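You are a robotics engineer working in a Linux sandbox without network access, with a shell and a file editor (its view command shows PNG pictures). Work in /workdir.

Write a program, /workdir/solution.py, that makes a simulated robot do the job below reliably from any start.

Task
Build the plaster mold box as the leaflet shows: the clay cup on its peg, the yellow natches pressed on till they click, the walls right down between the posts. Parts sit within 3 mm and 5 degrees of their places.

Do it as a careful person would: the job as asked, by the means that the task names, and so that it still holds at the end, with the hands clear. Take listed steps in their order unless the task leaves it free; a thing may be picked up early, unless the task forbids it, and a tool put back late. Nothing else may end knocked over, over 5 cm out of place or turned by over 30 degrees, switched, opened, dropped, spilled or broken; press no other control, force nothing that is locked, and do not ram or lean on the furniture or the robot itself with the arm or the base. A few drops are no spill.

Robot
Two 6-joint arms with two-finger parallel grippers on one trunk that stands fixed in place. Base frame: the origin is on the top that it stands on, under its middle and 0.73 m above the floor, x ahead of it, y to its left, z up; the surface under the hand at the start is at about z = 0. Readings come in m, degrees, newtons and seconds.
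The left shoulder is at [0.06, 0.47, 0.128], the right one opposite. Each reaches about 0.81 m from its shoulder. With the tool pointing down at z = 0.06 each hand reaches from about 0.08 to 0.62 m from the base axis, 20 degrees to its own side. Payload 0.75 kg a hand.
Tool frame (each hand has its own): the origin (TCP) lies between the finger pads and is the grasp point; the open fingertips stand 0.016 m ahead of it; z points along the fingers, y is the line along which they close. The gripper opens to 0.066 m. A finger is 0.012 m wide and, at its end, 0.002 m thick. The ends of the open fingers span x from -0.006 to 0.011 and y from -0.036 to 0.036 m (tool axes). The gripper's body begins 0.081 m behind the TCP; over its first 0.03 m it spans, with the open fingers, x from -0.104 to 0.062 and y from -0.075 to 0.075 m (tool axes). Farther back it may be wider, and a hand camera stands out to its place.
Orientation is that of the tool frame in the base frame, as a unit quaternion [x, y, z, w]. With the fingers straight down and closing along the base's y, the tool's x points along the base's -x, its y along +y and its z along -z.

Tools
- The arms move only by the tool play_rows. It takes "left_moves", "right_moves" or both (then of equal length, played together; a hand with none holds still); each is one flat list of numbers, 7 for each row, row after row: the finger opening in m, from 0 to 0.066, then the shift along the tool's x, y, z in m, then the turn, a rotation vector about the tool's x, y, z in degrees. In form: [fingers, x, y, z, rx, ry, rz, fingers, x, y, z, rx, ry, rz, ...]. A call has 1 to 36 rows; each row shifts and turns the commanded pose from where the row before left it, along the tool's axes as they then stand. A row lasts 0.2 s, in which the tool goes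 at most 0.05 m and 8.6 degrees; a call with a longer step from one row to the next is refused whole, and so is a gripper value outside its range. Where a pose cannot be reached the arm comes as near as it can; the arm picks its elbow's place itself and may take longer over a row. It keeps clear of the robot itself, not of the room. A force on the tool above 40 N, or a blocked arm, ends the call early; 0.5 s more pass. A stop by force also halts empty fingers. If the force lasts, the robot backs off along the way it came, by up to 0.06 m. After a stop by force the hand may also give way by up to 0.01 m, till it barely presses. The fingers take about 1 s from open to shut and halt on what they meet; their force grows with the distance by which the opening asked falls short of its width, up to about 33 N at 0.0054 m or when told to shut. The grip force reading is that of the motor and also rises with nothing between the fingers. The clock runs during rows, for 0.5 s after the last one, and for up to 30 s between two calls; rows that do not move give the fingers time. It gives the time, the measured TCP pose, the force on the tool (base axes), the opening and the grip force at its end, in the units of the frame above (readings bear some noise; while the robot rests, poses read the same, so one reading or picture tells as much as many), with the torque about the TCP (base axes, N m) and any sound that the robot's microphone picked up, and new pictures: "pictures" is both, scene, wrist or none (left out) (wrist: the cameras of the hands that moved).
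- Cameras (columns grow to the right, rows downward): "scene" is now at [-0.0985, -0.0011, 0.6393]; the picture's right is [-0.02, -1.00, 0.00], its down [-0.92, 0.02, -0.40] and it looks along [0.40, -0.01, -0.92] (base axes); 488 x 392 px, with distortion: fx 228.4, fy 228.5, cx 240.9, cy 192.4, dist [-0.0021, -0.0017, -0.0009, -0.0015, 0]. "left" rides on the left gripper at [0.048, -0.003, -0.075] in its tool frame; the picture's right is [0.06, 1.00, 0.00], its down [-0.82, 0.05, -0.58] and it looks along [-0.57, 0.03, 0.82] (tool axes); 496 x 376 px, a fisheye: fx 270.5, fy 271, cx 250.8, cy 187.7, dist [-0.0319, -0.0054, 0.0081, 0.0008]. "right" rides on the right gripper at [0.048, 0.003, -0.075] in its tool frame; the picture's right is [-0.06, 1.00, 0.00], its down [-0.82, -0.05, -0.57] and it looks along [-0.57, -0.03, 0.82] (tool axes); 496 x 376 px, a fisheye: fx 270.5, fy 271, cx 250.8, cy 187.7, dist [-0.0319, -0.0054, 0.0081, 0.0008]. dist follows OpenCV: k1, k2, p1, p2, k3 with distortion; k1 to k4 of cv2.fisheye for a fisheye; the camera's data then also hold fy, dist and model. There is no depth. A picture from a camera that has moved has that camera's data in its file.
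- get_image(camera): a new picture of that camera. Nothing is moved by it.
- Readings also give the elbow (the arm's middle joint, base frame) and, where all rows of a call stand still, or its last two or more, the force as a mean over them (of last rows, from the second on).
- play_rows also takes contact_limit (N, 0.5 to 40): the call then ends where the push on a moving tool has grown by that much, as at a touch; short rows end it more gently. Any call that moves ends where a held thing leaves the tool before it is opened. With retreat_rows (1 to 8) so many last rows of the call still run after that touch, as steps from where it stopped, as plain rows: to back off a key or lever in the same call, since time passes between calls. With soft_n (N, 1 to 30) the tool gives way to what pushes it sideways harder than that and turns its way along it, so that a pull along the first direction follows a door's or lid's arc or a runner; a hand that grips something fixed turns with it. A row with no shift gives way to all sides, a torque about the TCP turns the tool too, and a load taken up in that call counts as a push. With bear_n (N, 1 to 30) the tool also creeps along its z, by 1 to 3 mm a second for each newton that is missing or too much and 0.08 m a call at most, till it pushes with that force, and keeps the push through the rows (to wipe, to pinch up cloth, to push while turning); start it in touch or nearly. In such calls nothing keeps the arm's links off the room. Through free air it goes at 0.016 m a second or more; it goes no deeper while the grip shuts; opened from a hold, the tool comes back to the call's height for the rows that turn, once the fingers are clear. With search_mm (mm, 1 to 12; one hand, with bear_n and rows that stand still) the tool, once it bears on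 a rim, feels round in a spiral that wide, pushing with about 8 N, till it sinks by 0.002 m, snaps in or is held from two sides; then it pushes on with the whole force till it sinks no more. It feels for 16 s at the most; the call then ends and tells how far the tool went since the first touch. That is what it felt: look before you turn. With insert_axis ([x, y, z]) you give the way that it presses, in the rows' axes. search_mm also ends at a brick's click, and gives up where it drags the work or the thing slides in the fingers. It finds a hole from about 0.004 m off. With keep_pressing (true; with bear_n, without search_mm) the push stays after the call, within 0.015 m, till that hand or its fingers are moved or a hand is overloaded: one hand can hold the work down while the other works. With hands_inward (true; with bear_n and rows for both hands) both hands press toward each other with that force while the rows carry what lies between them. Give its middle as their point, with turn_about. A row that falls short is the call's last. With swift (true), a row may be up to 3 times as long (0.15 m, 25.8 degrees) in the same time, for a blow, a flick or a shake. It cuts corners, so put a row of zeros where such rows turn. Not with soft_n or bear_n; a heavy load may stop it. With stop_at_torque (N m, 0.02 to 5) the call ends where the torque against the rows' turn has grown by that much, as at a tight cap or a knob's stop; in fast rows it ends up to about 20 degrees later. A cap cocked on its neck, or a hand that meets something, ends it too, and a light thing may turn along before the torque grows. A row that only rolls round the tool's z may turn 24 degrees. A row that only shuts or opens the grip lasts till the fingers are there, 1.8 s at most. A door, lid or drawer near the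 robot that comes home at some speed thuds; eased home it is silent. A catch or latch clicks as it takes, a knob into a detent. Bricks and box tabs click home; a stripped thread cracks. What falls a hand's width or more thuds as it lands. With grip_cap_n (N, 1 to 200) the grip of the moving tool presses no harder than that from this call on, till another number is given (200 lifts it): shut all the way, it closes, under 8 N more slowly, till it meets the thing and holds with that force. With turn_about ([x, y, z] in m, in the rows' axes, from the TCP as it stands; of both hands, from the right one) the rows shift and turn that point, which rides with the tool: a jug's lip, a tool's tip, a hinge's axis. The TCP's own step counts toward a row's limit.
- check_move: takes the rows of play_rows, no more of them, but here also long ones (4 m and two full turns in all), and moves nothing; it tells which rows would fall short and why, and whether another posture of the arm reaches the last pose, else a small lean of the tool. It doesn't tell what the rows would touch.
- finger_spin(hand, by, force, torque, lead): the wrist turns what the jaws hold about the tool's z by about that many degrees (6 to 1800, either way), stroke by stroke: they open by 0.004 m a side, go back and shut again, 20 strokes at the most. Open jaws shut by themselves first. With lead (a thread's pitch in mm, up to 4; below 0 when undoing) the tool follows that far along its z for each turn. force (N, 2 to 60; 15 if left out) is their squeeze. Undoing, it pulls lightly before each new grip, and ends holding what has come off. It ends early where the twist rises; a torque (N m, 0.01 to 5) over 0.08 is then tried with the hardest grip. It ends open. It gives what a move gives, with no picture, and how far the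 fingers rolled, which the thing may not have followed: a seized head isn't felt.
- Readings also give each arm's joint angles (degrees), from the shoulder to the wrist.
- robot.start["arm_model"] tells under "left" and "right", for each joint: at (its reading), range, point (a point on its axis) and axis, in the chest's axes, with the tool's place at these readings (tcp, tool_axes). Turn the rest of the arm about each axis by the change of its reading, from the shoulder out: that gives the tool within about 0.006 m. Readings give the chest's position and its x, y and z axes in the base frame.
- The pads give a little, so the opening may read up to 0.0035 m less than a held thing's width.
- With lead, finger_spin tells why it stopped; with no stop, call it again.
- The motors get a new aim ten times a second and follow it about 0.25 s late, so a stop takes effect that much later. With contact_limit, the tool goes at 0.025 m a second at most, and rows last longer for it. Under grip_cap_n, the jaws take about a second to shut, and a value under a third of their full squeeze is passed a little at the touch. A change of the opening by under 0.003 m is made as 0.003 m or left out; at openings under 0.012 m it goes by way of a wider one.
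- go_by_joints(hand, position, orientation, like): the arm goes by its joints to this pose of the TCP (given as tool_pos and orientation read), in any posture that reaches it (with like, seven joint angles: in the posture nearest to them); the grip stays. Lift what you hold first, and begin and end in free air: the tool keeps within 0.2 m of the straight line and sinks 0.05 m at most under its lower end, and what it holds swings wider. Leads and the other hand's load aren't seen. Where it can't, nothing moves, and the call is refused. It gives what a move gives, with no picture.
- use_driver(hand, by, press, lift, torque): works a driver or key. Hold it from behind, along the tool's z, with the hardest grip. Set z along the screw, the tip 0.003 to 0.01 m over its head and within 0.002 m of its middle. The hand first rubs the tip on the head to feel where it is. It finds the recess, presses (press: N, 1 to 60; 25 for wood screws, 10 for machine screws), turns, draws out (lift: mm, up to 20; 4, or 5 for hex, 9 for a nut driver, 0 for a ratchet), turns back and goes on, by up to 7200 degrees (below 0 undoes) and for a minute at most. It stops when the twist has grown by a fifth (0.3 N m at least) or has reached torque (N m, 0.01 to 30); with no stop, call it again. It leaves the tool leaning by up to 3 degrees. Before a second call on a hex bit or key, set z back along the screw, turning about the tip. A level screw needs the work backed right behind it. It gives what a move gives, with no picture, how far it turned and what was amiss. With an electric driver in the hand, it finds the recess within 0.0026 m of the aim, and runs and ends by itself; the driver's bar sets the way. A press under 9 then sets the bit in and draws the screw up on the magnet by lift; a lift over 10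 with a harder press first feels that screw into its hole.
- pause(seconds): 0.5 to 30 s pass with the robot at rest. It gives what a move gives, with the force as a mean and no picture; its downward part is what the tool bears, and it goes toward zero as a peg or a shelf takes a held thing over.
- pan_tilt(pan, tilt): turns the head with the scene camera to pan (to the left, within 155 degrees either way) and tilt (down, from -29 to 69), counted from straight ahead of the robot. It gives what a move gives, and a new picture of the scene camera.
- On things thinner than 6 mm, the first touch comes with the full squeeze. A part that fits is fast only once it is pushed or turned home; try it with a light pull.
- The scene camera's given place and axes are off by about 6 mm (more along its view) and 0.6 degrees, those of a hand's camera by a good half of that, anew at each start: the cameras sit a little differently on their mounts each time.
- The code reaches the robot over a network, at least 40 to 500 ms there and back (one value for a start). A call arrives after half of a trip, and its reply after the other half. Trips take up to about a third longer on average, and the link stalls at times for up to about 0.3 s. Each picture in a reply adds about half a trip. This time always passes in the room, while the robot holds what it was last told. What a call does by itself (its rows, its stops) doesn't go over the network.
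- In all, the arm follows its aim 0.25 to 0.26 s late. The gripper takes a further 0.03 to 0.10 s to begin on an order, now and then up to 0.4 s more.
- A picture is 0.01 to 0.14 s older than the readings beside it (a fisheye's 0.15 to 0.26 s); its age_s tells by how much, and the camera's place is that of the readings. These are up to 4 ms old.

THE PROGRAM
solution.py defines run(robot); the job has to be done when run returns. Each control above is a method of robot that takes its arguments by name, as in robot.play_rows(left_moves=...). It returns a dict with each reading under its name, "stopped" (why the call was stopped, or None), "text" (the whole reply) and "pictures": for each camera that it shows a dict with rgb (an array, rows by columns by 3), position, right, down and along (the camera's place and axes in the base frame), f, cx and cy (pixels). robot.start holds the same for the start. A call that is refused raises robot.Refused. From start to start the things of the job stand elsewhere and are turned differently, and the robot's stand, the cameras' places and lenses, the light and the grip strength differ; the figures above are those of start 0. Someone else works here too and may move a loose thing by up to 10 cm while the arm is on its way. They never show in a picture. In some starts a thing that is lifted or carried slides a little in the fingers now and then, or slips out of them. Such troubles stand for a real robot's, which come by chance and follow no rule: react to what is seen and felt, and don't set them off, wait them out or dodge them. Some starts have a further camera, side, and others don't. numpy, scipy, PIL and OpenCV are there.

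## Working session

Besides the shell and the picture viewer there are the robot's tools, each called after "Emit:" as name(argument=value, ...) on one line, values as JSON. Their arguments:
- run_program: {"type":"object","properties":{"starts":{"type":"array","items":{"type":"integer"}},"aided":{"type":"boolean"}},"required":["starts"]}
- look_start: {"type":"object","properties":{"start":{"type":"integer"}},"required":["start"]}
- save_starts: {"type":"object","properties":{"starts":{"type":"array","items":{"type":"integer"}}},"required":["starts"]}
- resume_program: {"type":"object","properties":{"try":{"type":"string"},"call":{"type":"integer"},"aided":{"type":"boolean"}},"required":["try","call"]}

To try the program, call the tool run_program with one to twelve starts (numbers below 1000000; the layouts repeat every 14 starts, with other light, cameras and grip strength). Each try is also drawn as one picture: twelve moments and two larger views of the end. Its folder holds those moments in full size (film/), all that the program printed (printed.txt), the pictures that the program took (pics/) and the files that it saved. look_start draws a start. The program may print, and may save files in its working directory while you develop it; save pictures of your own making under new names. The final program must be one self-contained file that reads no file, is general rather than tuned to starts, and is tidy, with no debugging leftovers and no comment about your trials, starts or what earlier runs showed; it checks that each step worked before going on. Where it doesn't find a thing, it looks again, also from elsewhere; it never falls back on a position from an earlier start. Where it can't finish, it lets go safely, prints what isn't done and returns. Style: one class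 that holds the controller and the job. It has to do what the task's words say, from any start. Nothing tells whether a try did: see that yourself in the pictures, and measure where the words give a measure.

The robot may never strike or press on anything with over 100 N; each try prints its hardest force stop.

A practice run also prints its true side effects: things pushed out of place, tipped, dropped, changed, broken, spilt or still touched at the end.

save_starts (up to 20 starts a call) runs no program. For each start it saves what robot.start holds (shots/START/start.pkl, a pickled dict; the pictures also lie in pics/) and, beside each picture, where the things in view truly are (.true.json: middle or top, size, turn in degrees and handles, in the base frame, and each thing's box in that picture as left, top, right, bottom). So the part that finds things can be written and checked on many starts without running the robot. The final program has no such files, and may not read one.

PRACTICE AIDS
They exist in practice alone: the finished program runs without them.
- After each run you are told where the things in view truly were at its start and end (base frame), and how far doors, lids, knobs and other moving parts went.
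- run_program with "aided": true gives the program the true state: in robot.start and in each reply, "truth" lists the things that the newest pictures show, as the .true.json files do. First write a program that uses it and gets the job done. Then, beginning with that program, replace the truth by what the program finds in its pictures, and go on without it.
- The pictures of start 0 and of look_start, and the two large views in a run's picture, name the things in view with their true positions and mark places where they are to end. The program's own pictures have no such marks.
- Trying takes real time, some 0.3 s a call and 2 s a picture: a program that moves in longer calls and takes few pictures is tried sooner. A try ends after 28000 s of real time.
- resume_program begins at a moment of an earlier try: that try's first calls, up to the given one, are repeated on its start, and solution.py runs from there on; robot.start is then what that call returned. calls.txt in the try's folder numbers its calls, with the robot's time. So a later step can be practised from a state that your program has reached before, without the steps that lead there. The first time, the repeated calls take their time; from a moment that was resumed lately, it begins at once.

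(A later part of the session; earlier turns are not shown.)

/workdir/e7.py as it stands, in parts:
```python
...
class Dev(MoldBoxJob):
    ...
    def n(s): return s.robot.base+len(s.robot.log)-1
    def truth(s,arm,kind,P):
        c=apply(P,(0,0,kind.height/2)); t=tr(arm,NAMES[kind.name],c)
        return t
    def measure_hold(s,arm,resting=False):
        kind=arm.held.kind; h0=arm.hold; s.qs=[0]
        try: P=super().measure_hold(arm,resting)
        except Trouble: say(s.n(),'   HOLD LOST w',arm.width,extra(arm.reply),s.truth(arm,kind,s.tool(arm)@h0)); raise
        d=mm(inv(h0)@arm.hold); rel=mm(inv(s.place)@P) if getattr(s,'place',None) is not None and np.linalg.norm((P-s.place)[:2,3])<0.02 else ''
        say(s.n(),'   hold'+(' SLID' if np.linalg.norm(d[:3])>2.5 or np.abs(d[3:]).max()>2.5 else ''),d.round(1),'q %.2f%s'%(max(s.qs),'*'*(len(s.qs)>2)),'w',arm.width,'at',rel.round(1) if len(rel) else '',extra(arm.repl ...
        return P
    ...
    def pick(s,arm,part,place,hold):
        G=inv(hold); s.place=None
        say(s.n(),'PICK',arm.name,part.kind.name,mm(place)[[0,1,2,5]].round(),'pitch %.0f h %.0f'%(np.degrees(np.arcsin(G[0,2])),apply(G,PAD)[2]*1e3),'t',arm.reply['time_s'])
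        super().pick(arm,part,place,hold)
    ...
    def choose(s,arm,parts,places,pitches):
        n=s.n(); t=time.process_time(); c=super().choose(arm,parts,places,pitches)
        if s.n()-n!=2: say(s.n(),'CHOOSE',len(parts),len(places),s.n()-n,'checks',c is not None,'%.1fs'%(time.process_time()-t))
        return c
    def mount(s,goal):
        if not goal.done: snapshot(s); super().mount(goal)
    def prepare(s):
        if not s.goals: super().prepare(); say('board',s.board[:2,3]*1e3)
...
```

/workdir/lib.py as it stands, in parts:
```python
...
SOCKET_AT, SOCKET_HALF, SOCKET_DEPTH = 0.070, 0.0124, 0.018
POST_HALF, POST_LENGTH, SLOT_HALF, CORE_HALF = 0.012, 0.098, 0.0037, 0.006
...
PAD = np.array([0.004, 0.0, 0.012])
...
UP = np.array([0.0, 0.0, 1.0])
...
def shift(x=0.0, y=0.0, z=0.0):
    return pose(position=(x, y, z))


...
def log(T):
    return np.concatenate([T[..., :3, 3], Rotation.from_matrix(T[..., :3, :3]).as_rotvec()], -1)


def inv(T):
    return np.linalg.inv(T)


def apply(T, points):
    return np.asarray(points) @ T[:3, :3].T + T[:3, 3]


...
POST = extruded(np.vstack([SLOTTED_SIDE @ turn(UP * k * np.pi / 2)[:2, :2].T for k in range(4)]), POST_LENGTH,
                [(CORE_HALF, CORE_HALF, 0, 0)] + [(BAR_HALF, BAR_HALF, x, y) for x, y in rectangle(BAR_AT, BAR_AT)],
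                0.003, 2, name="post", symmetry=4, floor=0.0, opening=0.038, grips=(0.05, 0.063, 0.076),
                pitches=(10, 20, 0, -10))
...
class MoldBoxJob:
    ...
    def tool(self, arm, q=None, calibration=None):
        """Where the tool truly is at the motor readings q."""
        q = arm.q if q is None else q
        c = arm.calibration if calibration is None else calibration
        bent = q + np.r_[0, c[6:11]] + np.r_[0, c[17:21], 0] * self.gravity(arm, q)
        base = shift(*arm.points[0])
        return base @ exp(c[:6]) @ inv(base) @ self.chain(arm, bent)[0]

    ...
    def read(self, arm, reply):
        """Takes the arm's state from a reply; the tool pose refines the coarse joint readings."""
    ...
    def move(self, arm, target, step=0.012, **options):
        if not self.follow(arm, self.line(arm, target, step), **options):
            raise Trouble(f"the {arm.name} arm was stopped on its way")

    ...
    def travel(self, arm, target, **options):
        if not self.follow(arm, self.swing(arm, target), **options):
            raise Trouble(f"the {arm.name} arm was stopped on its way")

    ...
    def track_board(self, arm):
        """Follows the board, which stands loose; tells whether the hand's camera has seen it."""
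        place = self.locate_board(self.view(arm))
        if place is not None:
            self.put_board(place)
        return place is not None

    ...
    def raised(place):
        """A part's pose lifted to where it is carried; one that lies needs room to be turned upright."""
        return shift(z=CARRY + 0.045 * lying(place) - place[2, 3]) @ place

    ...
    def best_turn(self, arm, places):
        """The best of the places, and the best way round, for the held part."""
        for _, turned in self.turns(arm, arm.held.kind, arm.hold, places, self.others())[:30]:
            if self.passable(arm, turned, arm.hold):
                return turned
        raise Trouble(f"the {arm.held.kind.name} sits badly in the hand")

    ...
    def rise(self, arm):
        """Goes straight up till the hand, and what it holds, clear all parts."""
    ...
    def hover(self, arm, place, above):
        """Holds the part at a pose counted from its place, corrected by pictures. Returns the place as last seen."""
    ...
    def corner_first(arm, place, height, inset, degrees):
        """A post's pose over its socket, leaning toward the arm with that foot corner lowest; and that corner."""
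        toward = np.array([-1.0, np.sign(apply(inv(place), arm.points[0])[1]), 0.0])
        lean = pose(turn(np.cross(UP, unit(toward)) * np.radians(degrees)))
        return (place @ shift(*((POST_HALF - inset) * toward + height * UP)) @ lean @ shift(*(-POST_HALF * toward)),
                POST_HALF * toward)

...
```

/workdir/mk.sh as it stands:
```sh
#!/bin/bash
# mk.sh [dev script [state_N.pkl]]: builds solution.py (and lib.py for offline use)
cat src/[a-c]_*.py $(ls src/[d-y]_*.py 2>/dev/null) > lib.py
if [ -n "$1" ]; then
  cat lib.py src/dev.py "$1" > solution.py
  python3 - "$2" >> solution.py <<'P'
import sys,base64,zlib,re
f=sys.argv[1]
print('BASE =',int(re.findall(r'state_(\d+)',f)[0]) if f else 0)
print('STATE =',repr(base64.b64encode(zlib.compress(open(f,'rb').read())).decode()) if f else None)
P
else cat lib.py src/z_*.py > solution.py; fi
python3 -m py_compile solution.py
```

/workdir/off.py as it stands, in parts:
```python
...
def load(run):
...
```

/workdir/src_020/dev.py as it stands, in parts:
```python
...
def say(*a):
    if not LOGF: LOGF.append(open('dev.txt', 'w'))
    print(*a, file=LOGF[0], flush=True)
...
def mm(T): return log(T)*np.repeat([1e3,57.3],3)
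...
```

View /workdir/v/a.png

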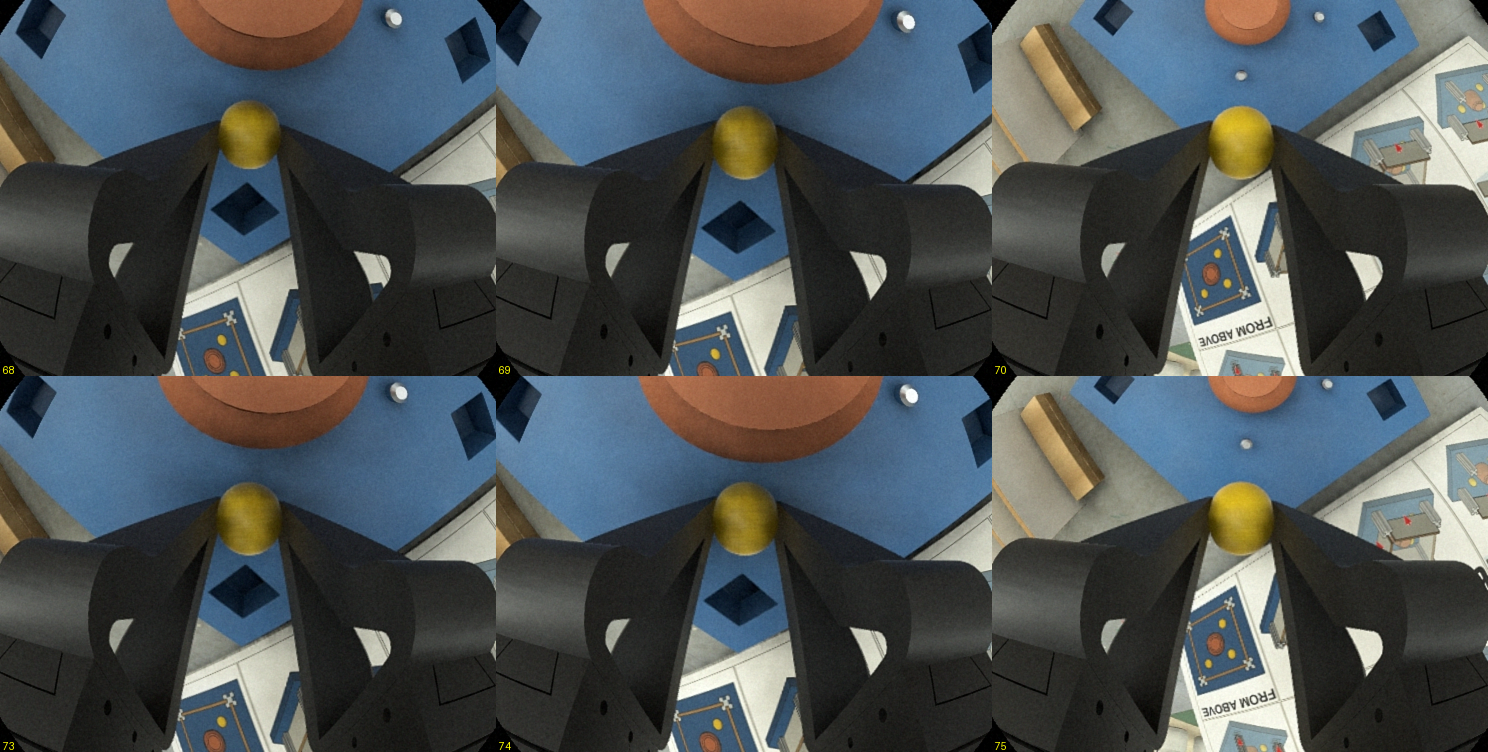

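```bash
cd /workdir && awk '$1>=166 && $1<=212' runs/022_start50/dev.txt | cut -c1-160; echo; awk '$1>=158 && $1<=180' runs/022_start44/dev.txt | cut -c1-160;  echo; awk '$1>=248 && $1<=280' runs/022_start44/dev.txt | cut -c1-160
```

```text
166    recheck [ 0.3 -0.1 -0.6] q 1.00 s 1.00
167    recheck [-0.   0.1 -0.1] q 0.73 s 1.00
169    carried 2 [-0.1  0.3 -0.2  0.2 -0.1  0.2]
170    hold [ 0.2  0.4 -0.3  0.6  0.1 -0. ] q 0.88 w 0.0234 at   [237, 320, 49, -99.0, 0]
171    hold SLID [  1.6   0.5 -30.3   0.4  -0.    0.1] q 0.90* w 0.0234 at   [239, 321, 144, -99.0, 1]
173    hold [ 0.  -0.1  0.2 -0.  -0.   0. ] q 0.98 w 0.0234 at   [102, -38, 172, -90.0, 0]
173      board [ 0.1  0.   0.  -0.  -0.  -0.1] 135/142
174    hold [ 0.   0.2  0.   0.1 -0.  -0.1] q 0.96 w 0.0234 at [ 4.5 -1.  51.4 -7.  -7.1 -0. ]  [102, -32, 110, -90.0, 10]
179    carried 5 [ 0.  -0.3  0.8 -0.1 -0.  -0.1]
180    hold [-0.1 -0.1 -0.3 -0.1  0.1 -0.1] q 0.96 w 0.0234 at [ 2.1 -2.6 25.6 -7.3 -7.  -0.2]  [100, -33, 85, -90.0, 10]
180      board [-0.1  0.1  0.2 -0.  -0.   0. ] 118/152
181    hold SLID [ 5.  -0.2  0.8 -0.2 -3.6 -0. ] q 1.00 w 0.0234 at [-6.2 -0.8 17.9 -0.6 -2.5 -0.5]  [95, -37, 77, -90.0, 3]
183    hold [ 0.   0.1 -0.3  0.1  0.  -0.1] q 0.94 w 0.0234 at [ 3.  -2.5 47.5 -6.8 -7.1 -0.2]  [100, -33, 107, -91.0, 10]
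185    carried 2 [-0.4  0.3  1.   0.2  0.1 -0.1]
186    hold [-0.1 -0.1  0.1 -0.1  0.1 -0.1] q 0.94 w 0.0234 at [ 1.7 -2.1 26.1 -6.9 -6.9 -0.2]  [99, -33, 85, -90.0, 10]
186      board [-0.   0.1  0.2 -0.  -0.   0. ] 118/152
187    hold SLID [ 5.4  0.3  0.5  0.2 -3.8  0.1] q 1.00 w 0.0234 at [-6.3 -0.8 17.9 -0.2 -2.7 -0.1]  [95, -37, 77, -90.0, 3]
189    hold [ 0.1  0.1 -0.4  0.   0.   0.1] q 0.88 w 0.0234 at [ 3.5 -2.6 48.1 -6.7 -7.   0.1]  [101, -33, 107, -90.0, 10]
196    carried 7 [-0.2 -2.1  0.3 -0.4 -0.1  0.1]
197    hold [-0.2 -0.1  0.2 -0.   0.1  0.1] q 0.92 w 0.0234 at [ 1.8 -3.9 25.3 -7.4 -7.1  0.2]  [99, -34, 84, -90.0, 10]
197      board [ 0.   0.1  0.4 -0.  -0.   0. ] 124/151
203    hold [-0.   0.1  0.2  0.  -0.  -0.2] q 1.00 w 0.0234 at [-15.2   0.   17.3  -0.3   1.1  -0.9]  [89, -37, 77, -91.0, 1]
205    hold [ 0.1  0.  -0.3  0.   0.   0.1] q 0.94 w 0.0234 at [ 2.1 -1.6 49.7 -6.9 -7.  -0.1]  [100, -32, 109, -91.0, 10]
208    carried 3 [ 0.7 -0.3  0.2 -0.2 -0.1  0.1]
209    hold [-0.2 -0.1  0.  -0.1  0.1  0.1] q 0.94 w 0.0234 at [ 2.8 -2.5 25.5 -7.3 -7.1  0.2]  [100, -33, 85, -90.0, 10]
209      board [ 0.1 -0.2  0.3 -0.  -0.  -0. ] 130/152
210    hold SLID [ 5.1 -0.6  0.3 -0.4 -3.5  0. ] q 0.96 w 0.0234 at [-6.2 -0.8 17.6 -0.8 -2.5 -0.3]  [95, -37, 77, -90.0, 3]
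211 TROUBLE Trouble('the post does not go into its socket') []
211    hold SLID [ 3.  -0.1  0.2 -0.  -1.8  0.1] q 0.84* w 0.0234 at [ -3.8  -0.6 115.8  -0.9  -4.4   0.1]  [94, -37, 175, -90.0, 3]

159    carried 3 [ 0.6  0.4  1.2 -0.  -0.3  0.1]
160    hold [ 0.  -0.   0.  -0.  -0.1  0.1] q 0.90 w 0.0235 at [ 2.2  2.5 26.2  7.  -7.3  0.2]  [100, -82, 85, -179.0, 10]
160      board None 12/67
161    hold [-0.6  0.2  0.   0.2  0.7  0.1] q 0.92 w 0.0235 at [ 1.7 -9.3 17.6 -0.8  0.3 -0.1]  [95, -88, 77, -180.0, 1]
163    hold [ 0.  -0.  -0.  -0.1  0.1 -0. ] q 0.94 w 0.0235 at [ 1.8  4.5 52.5  7.1 -6.8  0.3]  [102, -82, 111, -179.0, 10]
166    carried 3 [ 0.5 -0.1  1.2 -0.  -0.1 -0.2]
167    hold [-0.1 -0.   0.1  0.  -0.1  0.2] q 0.96 w 0.0235 at [ 2.5  2.  26.3  7.  -7.2 -0.1]  [99, -83, 85, -180.0, 10]
167      board None 13/66
168    hold SLID [-2.1 -0.1  0.2 -0.1  2.5 -0. ] q 0.98 w 0.0235 at [  0.2 -11.2  17.9  -1.    1.9  -0.2]  [93, -88, 77, -180.0, 2]
170    hold [-0.2 -0.1 -0.  -0.1  0.1 -0. ] q 0.98 w 0.0235 at [ 2.4  2.6 50.1  7.  -6.9  0. ]  [100, -83, 108, -179.0, 10]
172    carried 2 [-0.8  0.2  0.2 -0.  -0.   0.1]
173    hold [-0.1 -0.   0.   0.  -0.1  0.1] q 0.96 w 0.0235 at [ 1.4  2.5 25.2  7.  -7.2  0.2]  [100, -82, 84, -179.0, 10]
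173      board [ 0.2  0.3 -0.   0.   0.   0.1] 28/65
174    hold [ 1.9  0.6 -0.1  0.6 -1.5  0.1] q 0.94* w 0.0235 at [ 1.1  0.3  7.6  0.  -1.4  0. ]  [104, -86, 67, -180.0, 1]
175    hold [ 0.5  0.   0.   0.  -0.4  0.1] q 0.89* w 0.0235 at [ 0.9  0.8 -0.1 -0.  -0.1  0.1]  [104, -87, 59, -180.0, 0]
178      board None 28/85
178      board None 35/116
178 SITS near right post True [ 0.1 -0.8  0.  -0.1  0.  -0.7] q 0.90 s 1.85 [104, -87, 59, -180.0, 0]
180 PICK left post [ 266.  150.   -0. -166.] pitch -0 h 50 t 492.6

250    carried 5 [ 0.5 -0.1  0.1 -0.1 -0.1  0.1]
251    hold [ 0.6  0.  -0.6  0.  -0.5  0. ] q 1.00 w 0.005 at [ 1.1 -0.  82.5 -0.1 -0.6  0.1]  [243, -17, 149, 90.0, 1]
251      board [ 0.1 -0.4  0.1 -0.   0.  -0. ] q 1.00 s 0.47
255    hold SLID [-0.8 -0.  -3.  -0.   1.  -0. ] q 1.00 w 0.005 at [-0.4 -0.7 70.9 -0.   1.3  0. ]  [244, -17, 137, 90.0, 1]
256    hold [ 0.2 -0.  -0.4  0.  -0.4 -0. ] q 1.00 w 0.005 at [ 0.1 -0.7 63.2 -0.1 -0.5 -0.1]  [244, -18, 129, 90.0, 0]
260      board [ 0.3  0.2 -0.   0.1  0.  -0.1] q 0.94 s 0.43
260      board [ 0.2  0.1  0.1 -0.   0.  -0. ] q 0.96 s 0.59
260 SITS far wall False [-1.   0.3  3.5 -0.2  1.5  0.1] q 0.92 s 1.68 [244, -17, 66, 90.0, 0]
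260 TROUBLE Trouble('the far wall does not sit right') []
263      board [ 0.2  0.3  0.2 -0.   0.1 -0.1] q 0.98 s 0.86
263      board [ 0.1  0.1 -0.1 -0.   0.  -0. ] q 0.97 s 0.73
263      board [ 0.   0.   0.2 -0.   0.1 -0. ] q 0.98 s 0.86
263 SITS far wall True [ 0.  -0.   1.2 -0.   0.   0.1] q 0.98 s 1.53 [244, -17, 66, 90.0, 0]
266 PICK left wall [246. -15.  28. -89.] pitch -0 h 36 t 621.7
268      board [ 0.1  0.1  0.  -0.  -0.  -0.2] q 0.99 s 0.72
268    recheck [ 0.2  0.1 -0.2] q 0.99 s 0.72
269      board [ 0.  -0.4  0.  -0.1 -0.   0.1] q 0.99 s 0.46
269    recheck [0.3 0.  0.1] q 0.99 s 0.46
273    carried 4 [ 0.6 -0.3 -1.3 -0.  -0.  -0.1]
274    hold [-0.2 -0.   1.6  0.  -0.1  0.1] q 1.00 w 0.005 at   [243, -17, 66, 90.0, 0]
275    hold SLID [ -0.4  -0.  -17.7   0.    0.2  -0.1] q 0.97* w 0.005 at   [244, -18, 147, 90.0, 0]
277    hold [-0.9 -0.2  0.4 -0.1  0.7  0. ] q 0.94 w 0.005 at   [176, 52, 161, 180.0, 0]
277      board [-0.1  0.1  0.1 -0.   0.   0. ] q 1.00 s 0.47
280    carried 3 [-0.3 -0.3  0.1 -0.1  0.  -0.2]
```

```bash
cd /workdir && ls runs/022_start50/*.pkl runs/022_start44/*.pkl runs/022_start47/*.pkl | tr '\n' ' '; cat > e8.py <<'E'
exec('')
E
cat e7.py > e8.py; cat >> e8.py <<'E'
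class Dev(Dev):
    def bear(s,arm,stages,point=(0,0,0)):
        if len(stages)<4: return super().bear(arm,stages,point)
        for st in stages:
            super().bear(arm,[st],point)
            say(s.n(),'      stage',(apply(s.tool(arm)@arm.hold,point)-apply(st[0],point))*1e3,arm.reply[arm.name+'_contact_force'],s.truth(arm,POST,st[0]))
    def main(s):
        s.mount(s.goals[5])
E
./mk.sh e8.py runs/022_start50/state_162.pkl
```

```text
runs/022_start44/log.pkl runs/022_start44/state_105.pkl runs/022_start44/state_140.pkl runs/022_start44/state_178.pkl runs/022_start44/state_199.pkl runs/022_start44/state_228.pkl runs/022_start44/state_287.pkl runs/022_start44/state_31.pkl runs/022_start44/state_315.pkl runs/022_start44/state_340.pkl runs/022_start44/state_367.pkl runs/022_start44/state_49.pkl runs/022_start44/state_67.pkl runs/022_start44/state_86.pkl runs/022_start47/log.pkl runs/022_start47/state_31.pkl runs/022_start47/state_52.pkl runs/022_start47/state_78.pkl runs/022_start50/log.pkl runs/022_start50/state_103.pkl runs/022_start50/state_139.pkl runs/022_start50/state_162.pkl runs/022_start50/state_275.pkl runs/022_start50/state_303.pkl runs/022_start50/state_31.pkl runs/022_start50/state_323.pkl runs/022_start50/state_379.pkl runs/022_start50/state_413.pkl runs/022_start50/state_435.pkl runs/022_start50/state_466.pkl runs/022_start50/state_50.pkl runs/022_start50/state_77.pkl 
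```

Emit:
resume_program(try="022_start50", call=162, aided=true)

```text
start 50: the program ran to its end; ended at 518 s after 31 calls; force stops 0; side effects: none; picture: runs/023_start50/film.png
truly, at the start (base frame, m): clay cup model middle [0.037, 0.226, 0.027], turned -59.0 degrees; corner post middle [0.169, 0.169, 0.049], turned -99.0 degrees; corner post middle [0.313, 0.29, 0.049], turned -100.0 degrees; corner post middle [0.236, 0.32, 0.049], turned -99.0 degrees; corner post middle [0.284, 0.406, 0.049], turned -52.0 degrees; cottle wall middle [0.206, -0.211, 0.05], turned -20.0 degrees; cottle wall middle [0.191, -0.254, 0.05], turned -20.0 degrees; cottle wall middle [0.175, -0.298, 0.05], turned -20.0 degrees; cottle wall middle [0.159, -0.341, 0.05], turned -20.0 degrees; yellow natch middle [0.169, 0.217, 0.01], turned 76.0 degrees; yellow natch middle [0.06, 0.293, 0.01], turned 93.0 degrees; yellow natch middle [0.032, 0.347, 0.01], turned 68.0 degrees; mold box leaflet middle [0.41, -0.023, 0.133], turned -94.0 degrees; mold board middle [0.174, 0.033, 0.02], turned -90.0 degrees; wall rack middle [0.183, -0.276, 0.012], turned -110.0 degrees; kit box leaflet middle [0.648, 0.083, 0.133], turned 90.0 degrees
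truly, at the end (base frame, m): clay cup model middle [0.174, 0.034, 0.055], turned -44.0 degrees; corner post middle [0.244, -0.037, 0.059], turned -89.0 degrees; corner post middle [0.313, 0.29, 0.049], turned -100.0 degrees; corner post middle [0.104, -0.037, 0.059], turned -90.0 degrees; corner post middle [0.284, 0.406, 0.049], turned -52.0 degrees; cottle wall middle [0.206, -0.211, 0.05], turned -20.0 degrees; cottle wall middle [0.191, -0.254, 0.05], turned -20.0 degrees; cottle wall middle [0.175, -0.298, 0.05], turned -20.0 degrees; cottle wall middle [0.159, -0.341, 0.05], turned -20.0 degrees; yellow natch middle [0.21, 0.069, 0.038], turned 15.0 degrees; yellow natch middle [0.21, -0.003, 0.038], turned 159.0 degrees; yellow natch middle [0.138, 0.069, 0.038], turned -59.0 degrees; mold board middle [0.174, 0.033, 0.02], turned -90.0 degrees; wall rack middle [0.183, -0.276, 0.012], turned -110.0 degrees; mold box leaflet middle [0.41, -0.023, 0.133], turned -94.0 degrees; totem leaflet middle [0.275, -0.701, 0.133], turned 0.0 degrees
```

```bash
cd /workdir && cat runs/023_start50/dev.txt | cut -c1-170
```

```text
164 PICK left post [235. 318.  -0.  -8.] pitch -10 h 50 t 448.1
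166    recheck [ 0.5 -0.1 -0.3] q 1.00 s 1.00
167    recheck [-0.1  0.2 -0.2] q 0.77 s 1.00
169    carried 2 [-0.2 -0.1  0.4  0.2 -0.   0.2]
170    hold [ 0.   0.2 -0.1  0.8  0.   0. ] q 0.83 w 0.0234 at   [236, 319, 49, -99.0, 1]
171    hold SLID [  1.1  -2.  -27.5  -1.5  -0.    0.3] q 0.96* w 0.0234 at   [237, 319, 146, -98.0, 1]
173    hold [ 0.  -0.2  0.1 -0.1 -0.   0.2] q 0.94 w 0.0234 at   [101, -39, 177, -90.0, 0]
173      board [ 0.2 -0.2  0.  -0.  -0.  -0.2] 132/141
174    hold [ 0.   0.1 -0.1  0.1  0.  -0. ] q 0.94 w 0.0234 at [ 4.8 -1.9 50.5 -7.  -7.   0. ]  [102, -33, 110, -91.0, 10]
178    carried 4 [-0.8 -0.2  0.7 -0.2  0.  -0.2]
179    hold [-0.1  0.   0.1  0.   0.  -0. ] q 0.98 w 0.0234 at [ 1.7 -3.5 25.8 -7.4 -7.  -0.2]  [99, -34, 85, -91.0, 10]
179      board [-0.   0.4  0.2 -0.  -0.   0. ] 116/153
186       stage [ 0.1   0.57 -1.01] [0.8, -0.5, 5.4] [100, -33, 76, -90.0, 10]
187       stage [-2.81  0.08 -1.19] [4.9, -18.3, -1.9] [97, -31, 76, -90.0, 11]
188       stage [-7.01 -0.03  4.76] [0.2, 11.5, 2.8] [96, -33, 78, -91.0, 9]
189       stage [-6.58 -0.04  0.73] [-2.0, 14.5, -1.8] [100, -37, 68, -91.0, 5]
189    hold SLID [ 8.   0.   0.5  0.  -5.7 -0.5] q 0.96 w 0.0234 at [ 1.5  0.5  8.9  0.4 -5.  -0.2]  [100, -37, 68, -91.0, 5]
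190    hold [-0.9  0.2 -0.2  0.1  0.6 -0.1] q 0.98 w 0.0234 at [ 0.6  0.4 -0.7  0.1  0.  -0.4]  [104, -37, 59, -91.0, 0]
193      board [ 0.2 -0.2  0.2  0.  -0.  -0. ] 141/184
193      board [-0.2 -0.3  0.3  0.  -0.  -0. ] 146/192
193 SITS near right post True [ 0.8 -0.4 -1.1 -0.  -0.2 -0.3] q 0.99 s 1.98 [104, -37, 59, -90.0, 0]
```

```bash
cd /workdir && cat e7.py > e8.py; cat >> e8.py <<'E'
class Dev(Dev):
    def trial(self, arm, place, P):
        def at(depth, inset, degrees):
            return self.corner_first(arm, place, SOCKET_DEPTH - depth, inset, degrees)[0]
        corner = self.corner_first(arm, place, 0, 0, 0)[1]
        side = place[:3, :3] @ corner / POST_HALF
        self.place=place
        self.move(arm, at(-0.03, 0.0025, 10) @ inv(arm.hold), pictures="wrist")
        self.measure_hold(arm)
        place = self.hover(arm, place, inv(place) @ at(-0.004, 0.0025, 10)); h0=arm.hold
        st={'A':[(at(0.0025, 0.0025, 10), 0 * UP, 4), (at(0.003, 0, 10), 1.2 * side, 4),(at(0.006, 0, 6), 1.2 * side - UP, 4), (at(0.01, 0, 0), 0.8 * side - UP, 5)],
            'B':[(at(0.0025, 0.0025, 10), -UP, 4), (at(0.003, 0, 10), 0.7 * side-UP, 4),(at(0.006, 0, 6), 0.7 * side - 2.5*UP, 4), (at(0.01, 0, 0), 0.4 * side - 2.5*UP, 5)],
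            'C':[(at(0.0025, 0.0025, 10), -UP, 4), (at(0.003, -0.0015, 10), 0.3 * side-UP, 4),(at(0.006, -0.0015, 6), 0.3 * side - 2.5*UP, 4), (at(0.01, -0.001, 0), 0.1 * side - 2.5*UP, 5)]}[P]
        b0=self.board
        self.bear(arm, st, corner)
        seen=self.measure_hold(arm); ok=seen[2, 3] < place[2, 3] + SOCKET_DEPTH - 0.004
        say('RESULT',P,ok,mm(inv(place)@seen).round(1),'swivel',mm(inv(h0)@arm.hold)[4].round(1),'lever %.0f'%(apply(inv(arm.hold),PAD)[2]*1e3))
        self.move(arm, shift(z=0.03)@self.tool(arm), learn=False)
    def main(s):
        s.prepare(); arm=s.left; POST.grips=(0.076,)
        goal=s.goals[5]
        s.pick(arm,*s.choose(arm,[p for p in s.loose if p.kind is POST],[goal.place],POST.pitches))
        for gi in (5,4):
            goal=s.goals[gi]
            place=s.best_turn(arm,[goal.place]); turned=inv(goal.place)@place
            s.rise(arm); s.travel(arm,s.raised(place)@inv(arm.hold),pictures='wrist'); s.track_board(arm)
            for P in ('CBA'*4 if gi==5 else 'CBA'*1):
                s.trial(arm,goal.place@turned,P)
E
./mk.sh e8.py
```

```text
(no output)
```

Emit:
run_program(starts=[50,44,51,52])

```text
start 50: the program ran to its end; ended at 489 s after 196 calls; force stops 0; side effects: mold post2 is still touched; picture: runs/024_start50/film.png
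truly, at the start (base frame, m): clay cup model middle [0.037, 0.226, 0.027], turned -59.0 degrees; corner post middle [0.169, 0.169, 0.049], turned -99.0 degrees; corner post middle [0.313, 0.29, 0.049], turned -100.0 degrees; corner post middle [0.236, 0.32, 0.049], turned -99.0 degrees; corner post middle [0.284, 0.406, 0.049], turned -52.0 degrees; cottle wall middle [0.206, -0.211, 0.05], turned -20.0 degrees; cottle wall middle [0.191, -0.254, 0.05], turned -20.0 degrees; cottle wall middle [0.175, -0.298, 0.05], turned -20.0 degrees; cottle wall middle [0.159, -0.341, 0.05], turned -20.0 degrees; yellow natch middle [0.169, 0.217, 0.01], turned 76.0 degrees; yellow natch middle [0.06, 0.293, 0.01], turned 93.0 degrees; yellow natch middle [0.032, 0.347, 0.01], turned 68.0 degrees; mold box leaflet middle [0.41, -0.023, 0.133], turned -94.0 degrees; mold board middle [0.174, 0.033, 0.02], turned -90.0 degrees; wall rack middle [0.183, -0.276, 0.012], turned -110.0 degrees; kit box leaflet middle [0.648, 0.083, 0.133], turned 90.0 degrees
truly, at the end (base frame, m): clay cup model middle [0.037, 0.226, 0.027], turned -59.0 degrees; corner post middle [0.169, 0.169, 0.049], turned -99.0 degrees; corner post middle [0.313, 0.29, 0.049], turned -100.0 degrees; corner post middle [0.244, -0.039, 0.094], turned 0.0 degrees; corner post middle [0.284, 0.406, 0.049], turned -52.0 degrees; cottle wall middle [0.206, -0.211, 0.05], turned -20.0 degrees; cottle wall middle [0.191, -0.254, 0.05], turned -20.0 degrees; cottle wall middle [0.175, -0.298, 0.05], turned -20.0 degrees; cottle wall middle [0.159, -0.341, 0.05], turned -20.0 degrees; yellow natch middle [0.169, 0.217, 0.01], turned 76.0 degrees; mold board middle [0.174, 0.033, 0.02], turned -90.0 degrees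; mold box leaflet middle [0.41, -0.023, 0.133], turned -94.0 degrees; wall rack middle [0.183, -0.276, 0.012], turned -110.0 degrees; totem leaflet middle [0.275, -0.701, 0.133], turned 0.0 degrees; kit box leaflet middle [0.648, 0.083, 0.133], turned 90.0 degrees

start 44: the program ran to its end; ended at 382 s after 155 calls; force stops 0; side effects: mold post3 is still touched; picture: runs/024_start44/film.png
truly, at the start (base frame, m): clay cup model middle [0.056, 0.183, 0.027], turned -79.0 degrees; corner post middle [0.219, 0.119, 0.049], turned -69.0 degrees; corner post middle [0.265, 0.149, 0.049], turned -76.0 degrees; corner post middle [0.268, 0.269, 0.049], turned -88.0 degrees; corner post middle [0.21, 0.362, 0.049], turned -97.0 degrees; cottle wall middle [0.194, -0.18, 0.05], turned 1.0 degrees; cottle wall middle [0.195, -0.226, 0.05], turned 1.0 degrees; cottle wall middle [0.195, -0.272, 0.05], turned 1.0 degrees; cottle wall middle [0.196, -0.318, 0.05], turned 1.0 degrees; yellow natch middle [0.205, 0.218, 0.01], turned 111.0 degrees; yellow natch middle [0.019, 0.339, 0.01], turned 124.0 degrees; yellow natch middle [0.133, 0.258, 0.01], turned 105.0 degrees; totem leaflet middle [0.275, -0.751, 0.133], turned 0.0 degrees; wall rack middle [0.195, -0.249, 0.012], turned -89.0 degrees; glaze jar middle [0.645, -0.72, 0.053], turned 14.0 degrees; mold box leaflet middle [0.408, -0.083, 0.133], turned -91.0 degrees
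truly, at the end (base frame, m): clay cup model middle [0.056, 0.183, 0.027], turned -79.0 degrees; corner post middle [0.219, 0.119, 0.049], turned -69.0 degrees; corner post middle [0.265, 0.149, 0.049], turned -76.0 degrees; corner post middle [0.268, 0.269, 0.049], turned -88.0 degrees; corner post middle [0.091, -0.088, 0.109], turned 179.0 degrees; cottle wall middle [0.194, -0.18, 0.05], turned 1.0 degrees; cottle wall middle [0.195, -0.226, 0.05], turned 1.0 degrees; cottle wall middle [0.195, -0.272, 0.05], turned 1.0 degrees; cottle wall middle [0.196, -0.318, 0.05], turned 1.0 degrees; yellow natch middle [0.205, 0.218, 0.01], turned 111.0 degrees; yellow natch middle [0.019, 0.339, 0.01], turned 124.0 degrees; yellow natch middle [0.133, 0.258, 0.01], turned 105.0 degrees; mold board middle [0.174, -0.017, 0.02], turned -90.0 degrees; wall rack middle [0.195, -0.249, 0.012], turned -89.0 degrees; mold box leaflet middle [0.408, -0.083, 0.133], turned -91.0 degrees; totem leaflet middle [0.275, -0.751, 0.133], turned 0.0 degrees
); turned=inv(goal.place)@place
  File "solution.py", line 1038, in best_turn
    raise Trouble(f"the {arm.held.kind.name} sits badly in the hand")
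<run_path>.Trouble: the post sits badly in the hand

start 51: the program ran to its end; ended at 331 s after 131 calls; force stops 0; side effects: mold post0 is still touched; picture: runs/024_start51/film.png
truly, at the start (base frame, m): clay cup model middle [0.142, 0.244, 0.027], turned -82.0 degrees; corner post middle [0.155, 0.125, 0.049], turned -89.0 degrees; corner post middle [0.368, 0.153, 0.049], turned -108.0 degrees; corner post middle [0.244, 0.332, 0.049], turned -89.0 degrees; corner post middle [0.347, 0.253, 0.049], turned -66.0 degrees; cottle wall middle [0.239, -0.221, 0.05], turned -3.0 degrees; cottle wall middle [0.236, -0.267, 0.05], turned -3.0 degrees; cottle wall middle [0.234, -0.313, 0.05], turned -3.0 degrees; cottle wall middle [0.231, -0.359, 0.05], turned -3.0 degrees; yellow natch middle [0.015, 0.292, 0.01], turned 114.0 degrees; yellow natch middle [0.181, 0.362, 0.01], turned 83.0 degrees; yellow natch middle [0.124, 0.35, 0.01], turned 113.0 degrees; wall rack middle [0.235, -0.29, 0.012], turned -93.0 degrees; totem leaflet middle [0.275, -0.751, 0.133], turned 0.0 degrees; mold box leaflet middle [0.432, -0.146, 0.133], turned -89.0 degrees; glaze jar middle [0.645, -0.72, 0.053], turned 14.0 degrees
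truly, at the end (base frame, m): clay cup model middle [0.142, 0.244, 0.027], turned -82.0 degrees; corner post middle [0.104, -0.086, 0.064], turned -90.0 degrees; corner post middle [0.368, 0.153, 0.049], turned -108.0 degrees; corner post middle [0.347, 0.253, 0.049], turned -66.0 degrees; cottle wall middle [0.239, -0.221, 0.05], turned -3.0 degrees; cottle wall middle [0.236, -0.267, 0.05], turned -3.0 degrees; cottle wall middle [0.234, -0.313, 0.05], turned -3.0 degrees; cottle wall middle [0.231, -0.359, 0.05], turned -3.0 degrees; yellow natch middle [0.015, 0.292, 0.01], turned 114.0 degrees; yellow natch middle [0.124, 0.35, 0.01], turned 113.0 degrees; mold board middle [0.174, -0.017, 0.02], turned -90.0 degrees; wall rack middle [0.235, -0.29, 0.012], turned -93.0 degrees; mold box leaflet middle [0.432, -0.146, 0.133], turned -89.0 degrees; totem leaflet middle [0.275, -0.751, 0.133], turned 0.0 degrees
             ~~~~~~~~~^^^^^^^^^^^^^^^^^^^
  File "solution.py", line 390, in line
    raise Trouble(f"the {arm.name} arm cannot reach its goal")
<run_path>.Trouble: the left arm cannot reach its goal

start 52: the program ran to its end; ended at 326 s after 123 calls; force stops 0; side effects: mold post2 is still touched; picture: runs/024_start52/film.png
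truly, at the start (base frame, m): clay cup model middle [0.04, 0.186, 0.027], turned -59.0 degrees; corner post middle [0.201, 0.159, 0.049], turned -84.0 degrees; corner post middle [0.314, 0.199, 0.049], turned -121.0 degrees; corner post middle [0.258, 0.309, 0.049], turned -53.0 degrees; corner post middle [0.197, 0.35, 0.049], turned -106.0 degrees; cottle wall middle [0.134, -0.216, 0.05], turned 32.0 degrees; cottle wall middle [0.158, -0.255, 0.05], turned 32.0 degrees; cottle wall middle [0.183, -0.294, 0.05], turned 32.0 degrees; cottle wall middle [0.207, -0.333, 0.05], turned 32.0 degrees; yellow natch middle [0.159, 0.209, 0.01], turned 103.0 degrees; yellow natch middle [0.089, 0.298, 0.01], turned 96.0 degrees; yellow natch middle [0.175, 0.302, 0.01], turned 91.0 degrees; totem leaflet middle [0.275, -0.751, 0.133], turned 0.0 degrees; wall rack middle [0.171, -0.274, 0.012], turned -58.0 degrees; glaze jar middle [0.645, -0.72, 0.053], turned 14.0 degrees; mold box leaflet middle [0.404, -0.1, 0.133], turned -95.0 degrees
truly, at the end (base frame, m): clay cup model middle [0.04, 0.186, 0.027], turned -59.0 degrees; corner post middle [0.201, 0.159, 0.049], turned -84.0 degrees; corner post middle [0.314, 0.199, 0.049], turned -121.0 degrees; corner post middle [0.091, -0.087, 0.077], turned -91.0 degrees; corner post middle [0.197, 0.35, 0.049], turned -106.0 degrees; cottle wall middle [0.134, -0.216, 0.05], turned 32.0 degrees; cottle wall middle [0.158, -0.255, 0.05], turned 32.0 degrees; cottle wall middle [0.183, -0.294, 0.05], turned 32.0 degrees; cottle wall middle [0.207, -0.333, 0.05], turned 32.0 degrees; yellow natch middle [0.159, 0.209, 0.01], turned 103.0 degrees; yellow natch middle [0.089, 0.298, 0.01], turned 96.0 degrees; yellow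 natch middle [0.175, 0.302, 0.01], turned 91.0 degrees; mold board middle [0.174, -0.017, 0.02], turned -90.0 degrees; wall rack middle [0.171, -0.274, 0.012], turned -58.0 degrees; mold box leaflet middle [0.404, -0.1, 0.133], turned -95.0 degrees; totem leaflet middle [0.275, -0.751, 0.133], turned 0.0 degrees
             ~~~~~~~~~^^^^^^^^^^^^^^^^^^^
  File "solution.py", line 390, in line
    raise Trouble(f"the {arm.name} arm cannot reach its goal")
<run_path>.Trouble: the left arm cannot reach its goal
```

```bash
cd /workdir && for d in runs/024_*; do echo $d; grep -E "RESULT|Error|Trouble" $d/dev.txt | cut -c1-100; done
```

```text
runs/024_start44
RESULT C True [ 0.8 -0.   4.3  0.4 -1.5 -0.1] swivel -1.7 lever 77
RESULT B True [ 0.6 -0.   4.6  0.1 -1.5 -0. ] swivel -2.1 lever 77
RESULT A False [ -2.3 -16.4  17.4  -1.7   1.5  -0.9] swivel 2.0 lever 77
RESULT C True [ 3.1  0.3  5.1  0.8 -3.2  0.1] swivel -3.6 lever 77
RESULT B True [ 2.8  0.1  4.9  0.2 -2.3 -0.2] swivel -2.8 lever 77
RESULT A False [  1.5 -10.8  17.2  -0.9  -0.3  -0.7] swivel 0.5 lever 77
RESULT C True [ 1.7  0.1  4.9  0.5 -2.1 -0. ] swivel -2.3 lever 77
RESULT B True [ 3.2  0.3  5.   0.5 -2.6 -0.1] swivel -3.2 lever 77
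RESULT A False [  1.4 -12.9  16.8  -1.4  -0.2  -0.9] swivel 0.3 lever 77
RESULT C True [ 2.5  0.3  5.2  0.4 -3.2 -0. ] swivel -3.4 lever 77
RESULT B False [ 1.6 -4.7 17.  -0.5 -0.6 -0.4] swivel 0.4 lever 77
RESULT A False [  2.5 -13.9  17.1  -1.1  -1.   -0.8] swivel -0.0 lever 77
    raise Trouble(f"the {arm.held.kind.name} sits badly in the hand")
<run_path>.Trouble: the post sits badly in the hand
runs/024_start50
RESULT C True [ 0.5 -0.2  5.1 -0.2 -0.8 -0.2] swivel -0.4 lever 80
RESULT B True [ 1.4  0.2  7.4 -0.6 -2.2  0. ] swivel -2.1 lever 79
RESULT A True [ 1.3  0.4  7.2 -0.2 -3.2 -0.5] swivel -4.0 lever 80
RESULT C True [ 1.   0.2  5.6 -0.2 -1.1 -0.5] swivel -0.3 lever 80
RESULT B False [-3.7  0.6 17.2  0.7  0.  -0.7] swivel -0.0 lever 79
RESULT A False [-8.8 -0.6 17.3 -0.6 -1.4 -0.4] swivel -2.4 lever 80
RESULT C True [ 1.   0.4  6.4 -0.6 -1.4 -0.5] swivel -0.5 lever 80
RESULT B True [ 0.6 -0.2  6.4 -0.4 -1.2 -0.5] swivel -0.8 lever 80
RESULT A False [-6.5  0.  17.6 -0.4 -2.1 -0.5] swivel -3.0 lever 80
RESULT C False [-0.7  1.5 17.2  0.3 -0.5 -0.4] swivel -0.2 lever 79
RESULT B False [-3.3  0.6 17.5 -0.1 -0.2  0. ] swivel 0.1 lever 79
RESULT A False [-15.    0.1  17.1  -0.4   1.3  -0.6] swivel 0.2 lever 79
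RESULT C True [ 0.2  0.5  4.7 -0.3 -0.5 -0.3] swivel -0.1 lever 82
RESULT B True [-0.5  0.6  7.1 -0.2 -0.2 -0.3] swivel -0.2 lever 82
RESULT A True [-0.1  0.7  7.1  0.1 -1.5 -0.1] swivel -2.0 lever 82
runs/024_start51
RESULT C True [ 4.   0.   3.1  0.3 -3.3  0.1] swivel -3.7 lever 78
RESULT B True [ 3.2 -0.1  5.2  0.2 -3.1 -0.2] swivel -3.4 lever 78
RESULT A False [ -2.3 -16.5  17.3  -1.8   1.5  -1.1] swivel 2.2 lever 78
RESULT C True [ 1.  -0.1  4.   0.5 -1.8  0. ] swivel -2.0 lever 78
RESULT B True [ 2.9 -0.   5.3  0.1 -1.9 -0. ] swivel -2.4 lever 78
RESULT A True [-0.2 -0.1  7.  -0.  -1.2  0.1] swivel -1.7 lever 78
RESULT C True [ 2.3  0.1  5.   0.2 -3.  -0. ] swivel -3.3 lever 78
RESULT B True [ 2.1  0.1  4.7  0.  -2.7  0.4] swivel -2.9 lever 78
RESULT A True [ 0.7 -0.5  8.5 -0.2 -1.8 -0. ] swivel -1.8 lever 78
RESULT C True [ 0.   0.2  4.8 -0.3 -1.4  0.1] swivel -1.8 lever 78
    raise Trouble(f"the {arm.name} arm cannot reach its goal")
<run_path>.Trouble: the left arm cannot reach its goal
runs/024_start52
RESULT C True [ 1.3 -0.2  4.7  0.6 -2.3 -0.1] swivel -2.8 lever 80
RESULT B True [ 3.4  0.6  4.1  0.5 -3.4  0.4] swivel -4.1 lever 80
RESULT A True [ 2.3 -0.3  7.2 -0.1 -2.9  0.1] swivel -3.0 lever 80
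RESULT C True [ 2.3  0.2  5.8  0.  -2.9  0.2] swivel -3.0 lever 80
RESULT B True [ 1.8  0.2  6.1  0.2 -2.1  0.1] swivel -2.2 lever 80
RESULT A False [ -0.7 -15.6  17.2  -1.8   0.7  -1.4] swivel 1.8 lever 80
RESULT C True [ 2.1 -0.1  4.7  0.1 -2.2 -0.1] swivel -2.5 lever 80
RESULT B True [ 1.8 -0.5  5.8 -0.  -2.  -0.2] swivel -2.4 lever 80
RESULT A False [  1.1 -13.5  17.2  -1.2  -0.5  -1.1] swivel 0.2 lever 80
    raise Trouble(f"the {arm.name} arm cannot reach its goal")
<run_path>.Trouble: the left arm cannot reach its goal
```

```bash
cd /workdir && tail -22 runs/024_start51/dev.txt | cut -c1-150; tail -18 runs/024_start52/dev.txt | cut -c1-150; grep PICK runs/024*/dev.txt; python3 - <<'E'
from off import *
for r in ('024_start51','024_start52'):
    L=pickle.load(open(f'runs/{r}/log.pkl','rb'))
    for n,k,o in L[-6:]: print(o.get('left_joint angles'),o.get('left_tool_pos'))
print(L[0][2]['arm_model']['left']['range'])
E
```

```text
129    carried 3 [ 0.1  0.1  1.1  0.  -0.1  0. ]
130    hold [-0.1 -0.   0.   0.   0.  -0.1] q 0.98 w 0.0235 at [ 2.6  2.2 26.3  7.1 -7.2 -0.1]  
130      board [-0.5 -0.5  0.1 -0.  -0.  -0. ] 100/121
131    hold SLID [ 2.5 -0.1  0.1 -0.1 -1.8  0.2] q 0.93* w 0.0235 at [ 0.5 -0.3  4.8 -0.3 -1.4  0.1]  
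RESULT C True [ 0.   0.2  4.8 -0.3 -1.4  0.1] swivel -1.8 lever 78
Traceback (most recent call last):
  File "solution.py", line 1483, in run
    try: job.main()
         ~~~~~~~~^^
  File "solution.py", line 1580, in main
    s.trial(arm,goal.place@turned,P)
    ~~~~~~~^^^^^^^^^^^^^^^^^^^^^^^^^
  File "solution.py", line 1570, in trial
    self.move(arm, shift(z=0.03)@self.tool(arm), learn=False)
    ~~~~~~~~~^^^^^^^^^^^^^^^^^^^^^^^^^^^^^^^^^^^^^^^^^^^^^^^^
  File "solution.py", line 395, in move
    if not self.follow(arm, self.line(arm, target, step), **options):
                            ~~~~~~~~~^^^^^^^^^^^^^^^^^^^
  File "solution.py", line 390, in line
    raise Trouble(f"the {arm.name} arm cannot reach its goal")
<run_path>.Trouble: the left arm cannot reach its goal

RESULT A False [  1.1 -13.5  17.2  -1.2  -0.5  -1.1] swivel 0.2 lever 80
Traceback (most recent call last):
  File "solution.py", line 1483, in run
    try: job.main()
         ~~~~~~~~^^
  File "solution.py", line 1580, in main
    s.trial(arm,goal.place@turned,P)
    ~~~~~~~^^^^^^^^^^^^^^^^^^^^^^^^^
  File "solution.py", line 1570, in trial
    self.move(arm, shift(z=0.03)@self.tool(arm), learn=False)
    ~~~~~~~~~^^^^^^^^^^^^^^^^^^^^^^^^^^^^^^^^^^^^^^^^^^^^^^^^
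  File "solution.py", line 395, in move
    if not self.follow(arm, self.line(arm, target, step), **options):
                            ~~~~~~~~~^^^^^^^^^^^^^^^^^^^
  File "solution.py", line 390, in line
    raise Trouble(f"the {arm.name} arm cannot reach its goal")
<run_path>.Trouble: the left arm cannot reach its goal

runs/024_start44/dev.txt:33 PICK left post [209. 363.  -0.  -8.] pitch 10 h 76 t 120.9
runs/024_start50/dev.txt:33 PICK left post [235. 318.  -0.  -9.] pitch -10 h 76 t 124.4
runs/024_start51/dev.txt:33 PICK left post [159. 124.  -0. -89.] pitch 10 h 76 t 117.3
runs/024_start52/dev.txt:33 PICK left post [257. 310.   0. -54.] pitch 10 h 76 t 124.3
[87.3, 37.8, 0.0, 48.4, -3.2, 88.8, -3.8] [0.0972, -0.0764, 0.1501]
[87.3, 37.9, 0.0, 51.2, -3.5, 86.1, -3.3] [0.0982, -0.0765, 0.1343]
[87.3, 37.9, 0.0, 53.2, -3.1, 84.4, -3.3] [0.0967, -0.076, 0.1238]
[87.3, 37.9, 0.0, 52.8, -3.4, 84.6, -3.3] [0.0975, -0.0765, 0.1261]
[87.3, 37.9, 0.0, 52.8, -3.4, 84.6, -3.3] [0.0975, -0.0766, 0.1262]
[84.0, 50.1, 0.0, 33.9, 3.6, 99.0, -6.9] [0.1063, -0.0845, 0.1071]
[84.9, 48.7, 0.0, 29.1, 2.0, 102.4, -6.0] [0.1027, -0.0856, 0.1447]
[88.3, 38.5, 0.0, 46.7, -4.8, 90.2, -3.0] [0.0925, -0.0777, 0.1522]
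[88.3, 38.1, 0.0, 51.2, -5.1, 85.7, -2.4] [0.0936, -0.0788, 0.1325]
[88.3, 38.1, 0.0, 52.6, -5.0, 84.3, -2.1] [0.0934, -0.0786, 0.1256]
[88.3, 38.1, 0.0, 52.6, -5.0, 84.3, -2.1] [0.0934, -0.0786, 0.1258]
[85.8, 49.5, 0.0, 32.6, 2.8, 99.4, -5.9] [0.091, -0.0881, 0.1196]
[[-175.0, 175.0], [-104.0, 70.0], [0.0, 0.0], [2.0, 178.0], [-175.0, 175.0], [-105.0, 126.0], [-175.0, 175.0]]
```

```bash
cd /workdir && python3 - <<'E'
import glob,re
for d in sorted(glob.glob('runs/0*_start*')):
    if not 15<=int(d[5:8])<=22 or int(d[5:8]) in (21,): continue
    try: lines=open(d+'/dev.txt').read().split('\n')
    except: continue
    kind=None;k=0;out=[]
    for l in lines:
        if 'PICK' in l: kind=l.split()[3];k=0
        m=re.search(r'hold( SLID)? \[([^\]]*)\]',l)
        if m:
            k+=1; v=[float(x) for x in m.group(2).split()]
            if v[2]<-2.5 and k>1: out.append('%s#%d %.0f'%(kind,k,v[2]))
        if 'LOST' in l: out.append(kind+' LOST')
    if out: print(d[5:],out)
E
```

```text
016_start1 ['post#3 -3', 'wall#13 -3', 'wall#18 -3', 'wall#23 -4', 'wall#28 -5', 'wall#33 -4']
017_start18 ['cup#3 -5', 'post#2 -27']
017_start22 ['post#3 -3']
017_start23 ['wall LOST', 'wall#20 -18', 'wall#19 -7']
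017_start24 ['cup#5 -3']
017_start25 ['cup#3 -5']
019_start16 ['cup#2 -3', 'wall#2 -3']
019_start17 ['post#3 -3']
019_start20 ['post#3 -3']
019_start26 ['natch#2 -3', 'post#2 -25', 'wall LOST', 'wall LOST']
019_start28 ['wall LOST', 'wall LOST']
019_start29 ['cup#5 -3', 'post#2 -3', 'post#5 -3']
019_start30 ['post#2 -5']
020_start21 ['natch#2 -4', 'wall#2 -3']
020_start26 ['natch#2 -3']
020_start28 ['wall#2 -5']
020_start34 ['post LOST']
020_start35 ['natch#2 -4']
020_start38 ['wall#2 -3']
020_start39 ['post#3 -4', 'wall#2 -5', 'wall#2 -5', 'wall#2 -5']
020_start40 ['natch#2 -3', 'post#3 -3']
022_start44 ['natch#3 -3', 'wall#5 -3', 'wall#2 -18']
022_start47 ['cup#2 -4']
022_start50 ['post#2 -30', 'post#2 -32', 'post#4 -3']
022_start51 ['post#2 -25', 'wall#3 -3']
022_start52 ['post#3 -4']
```

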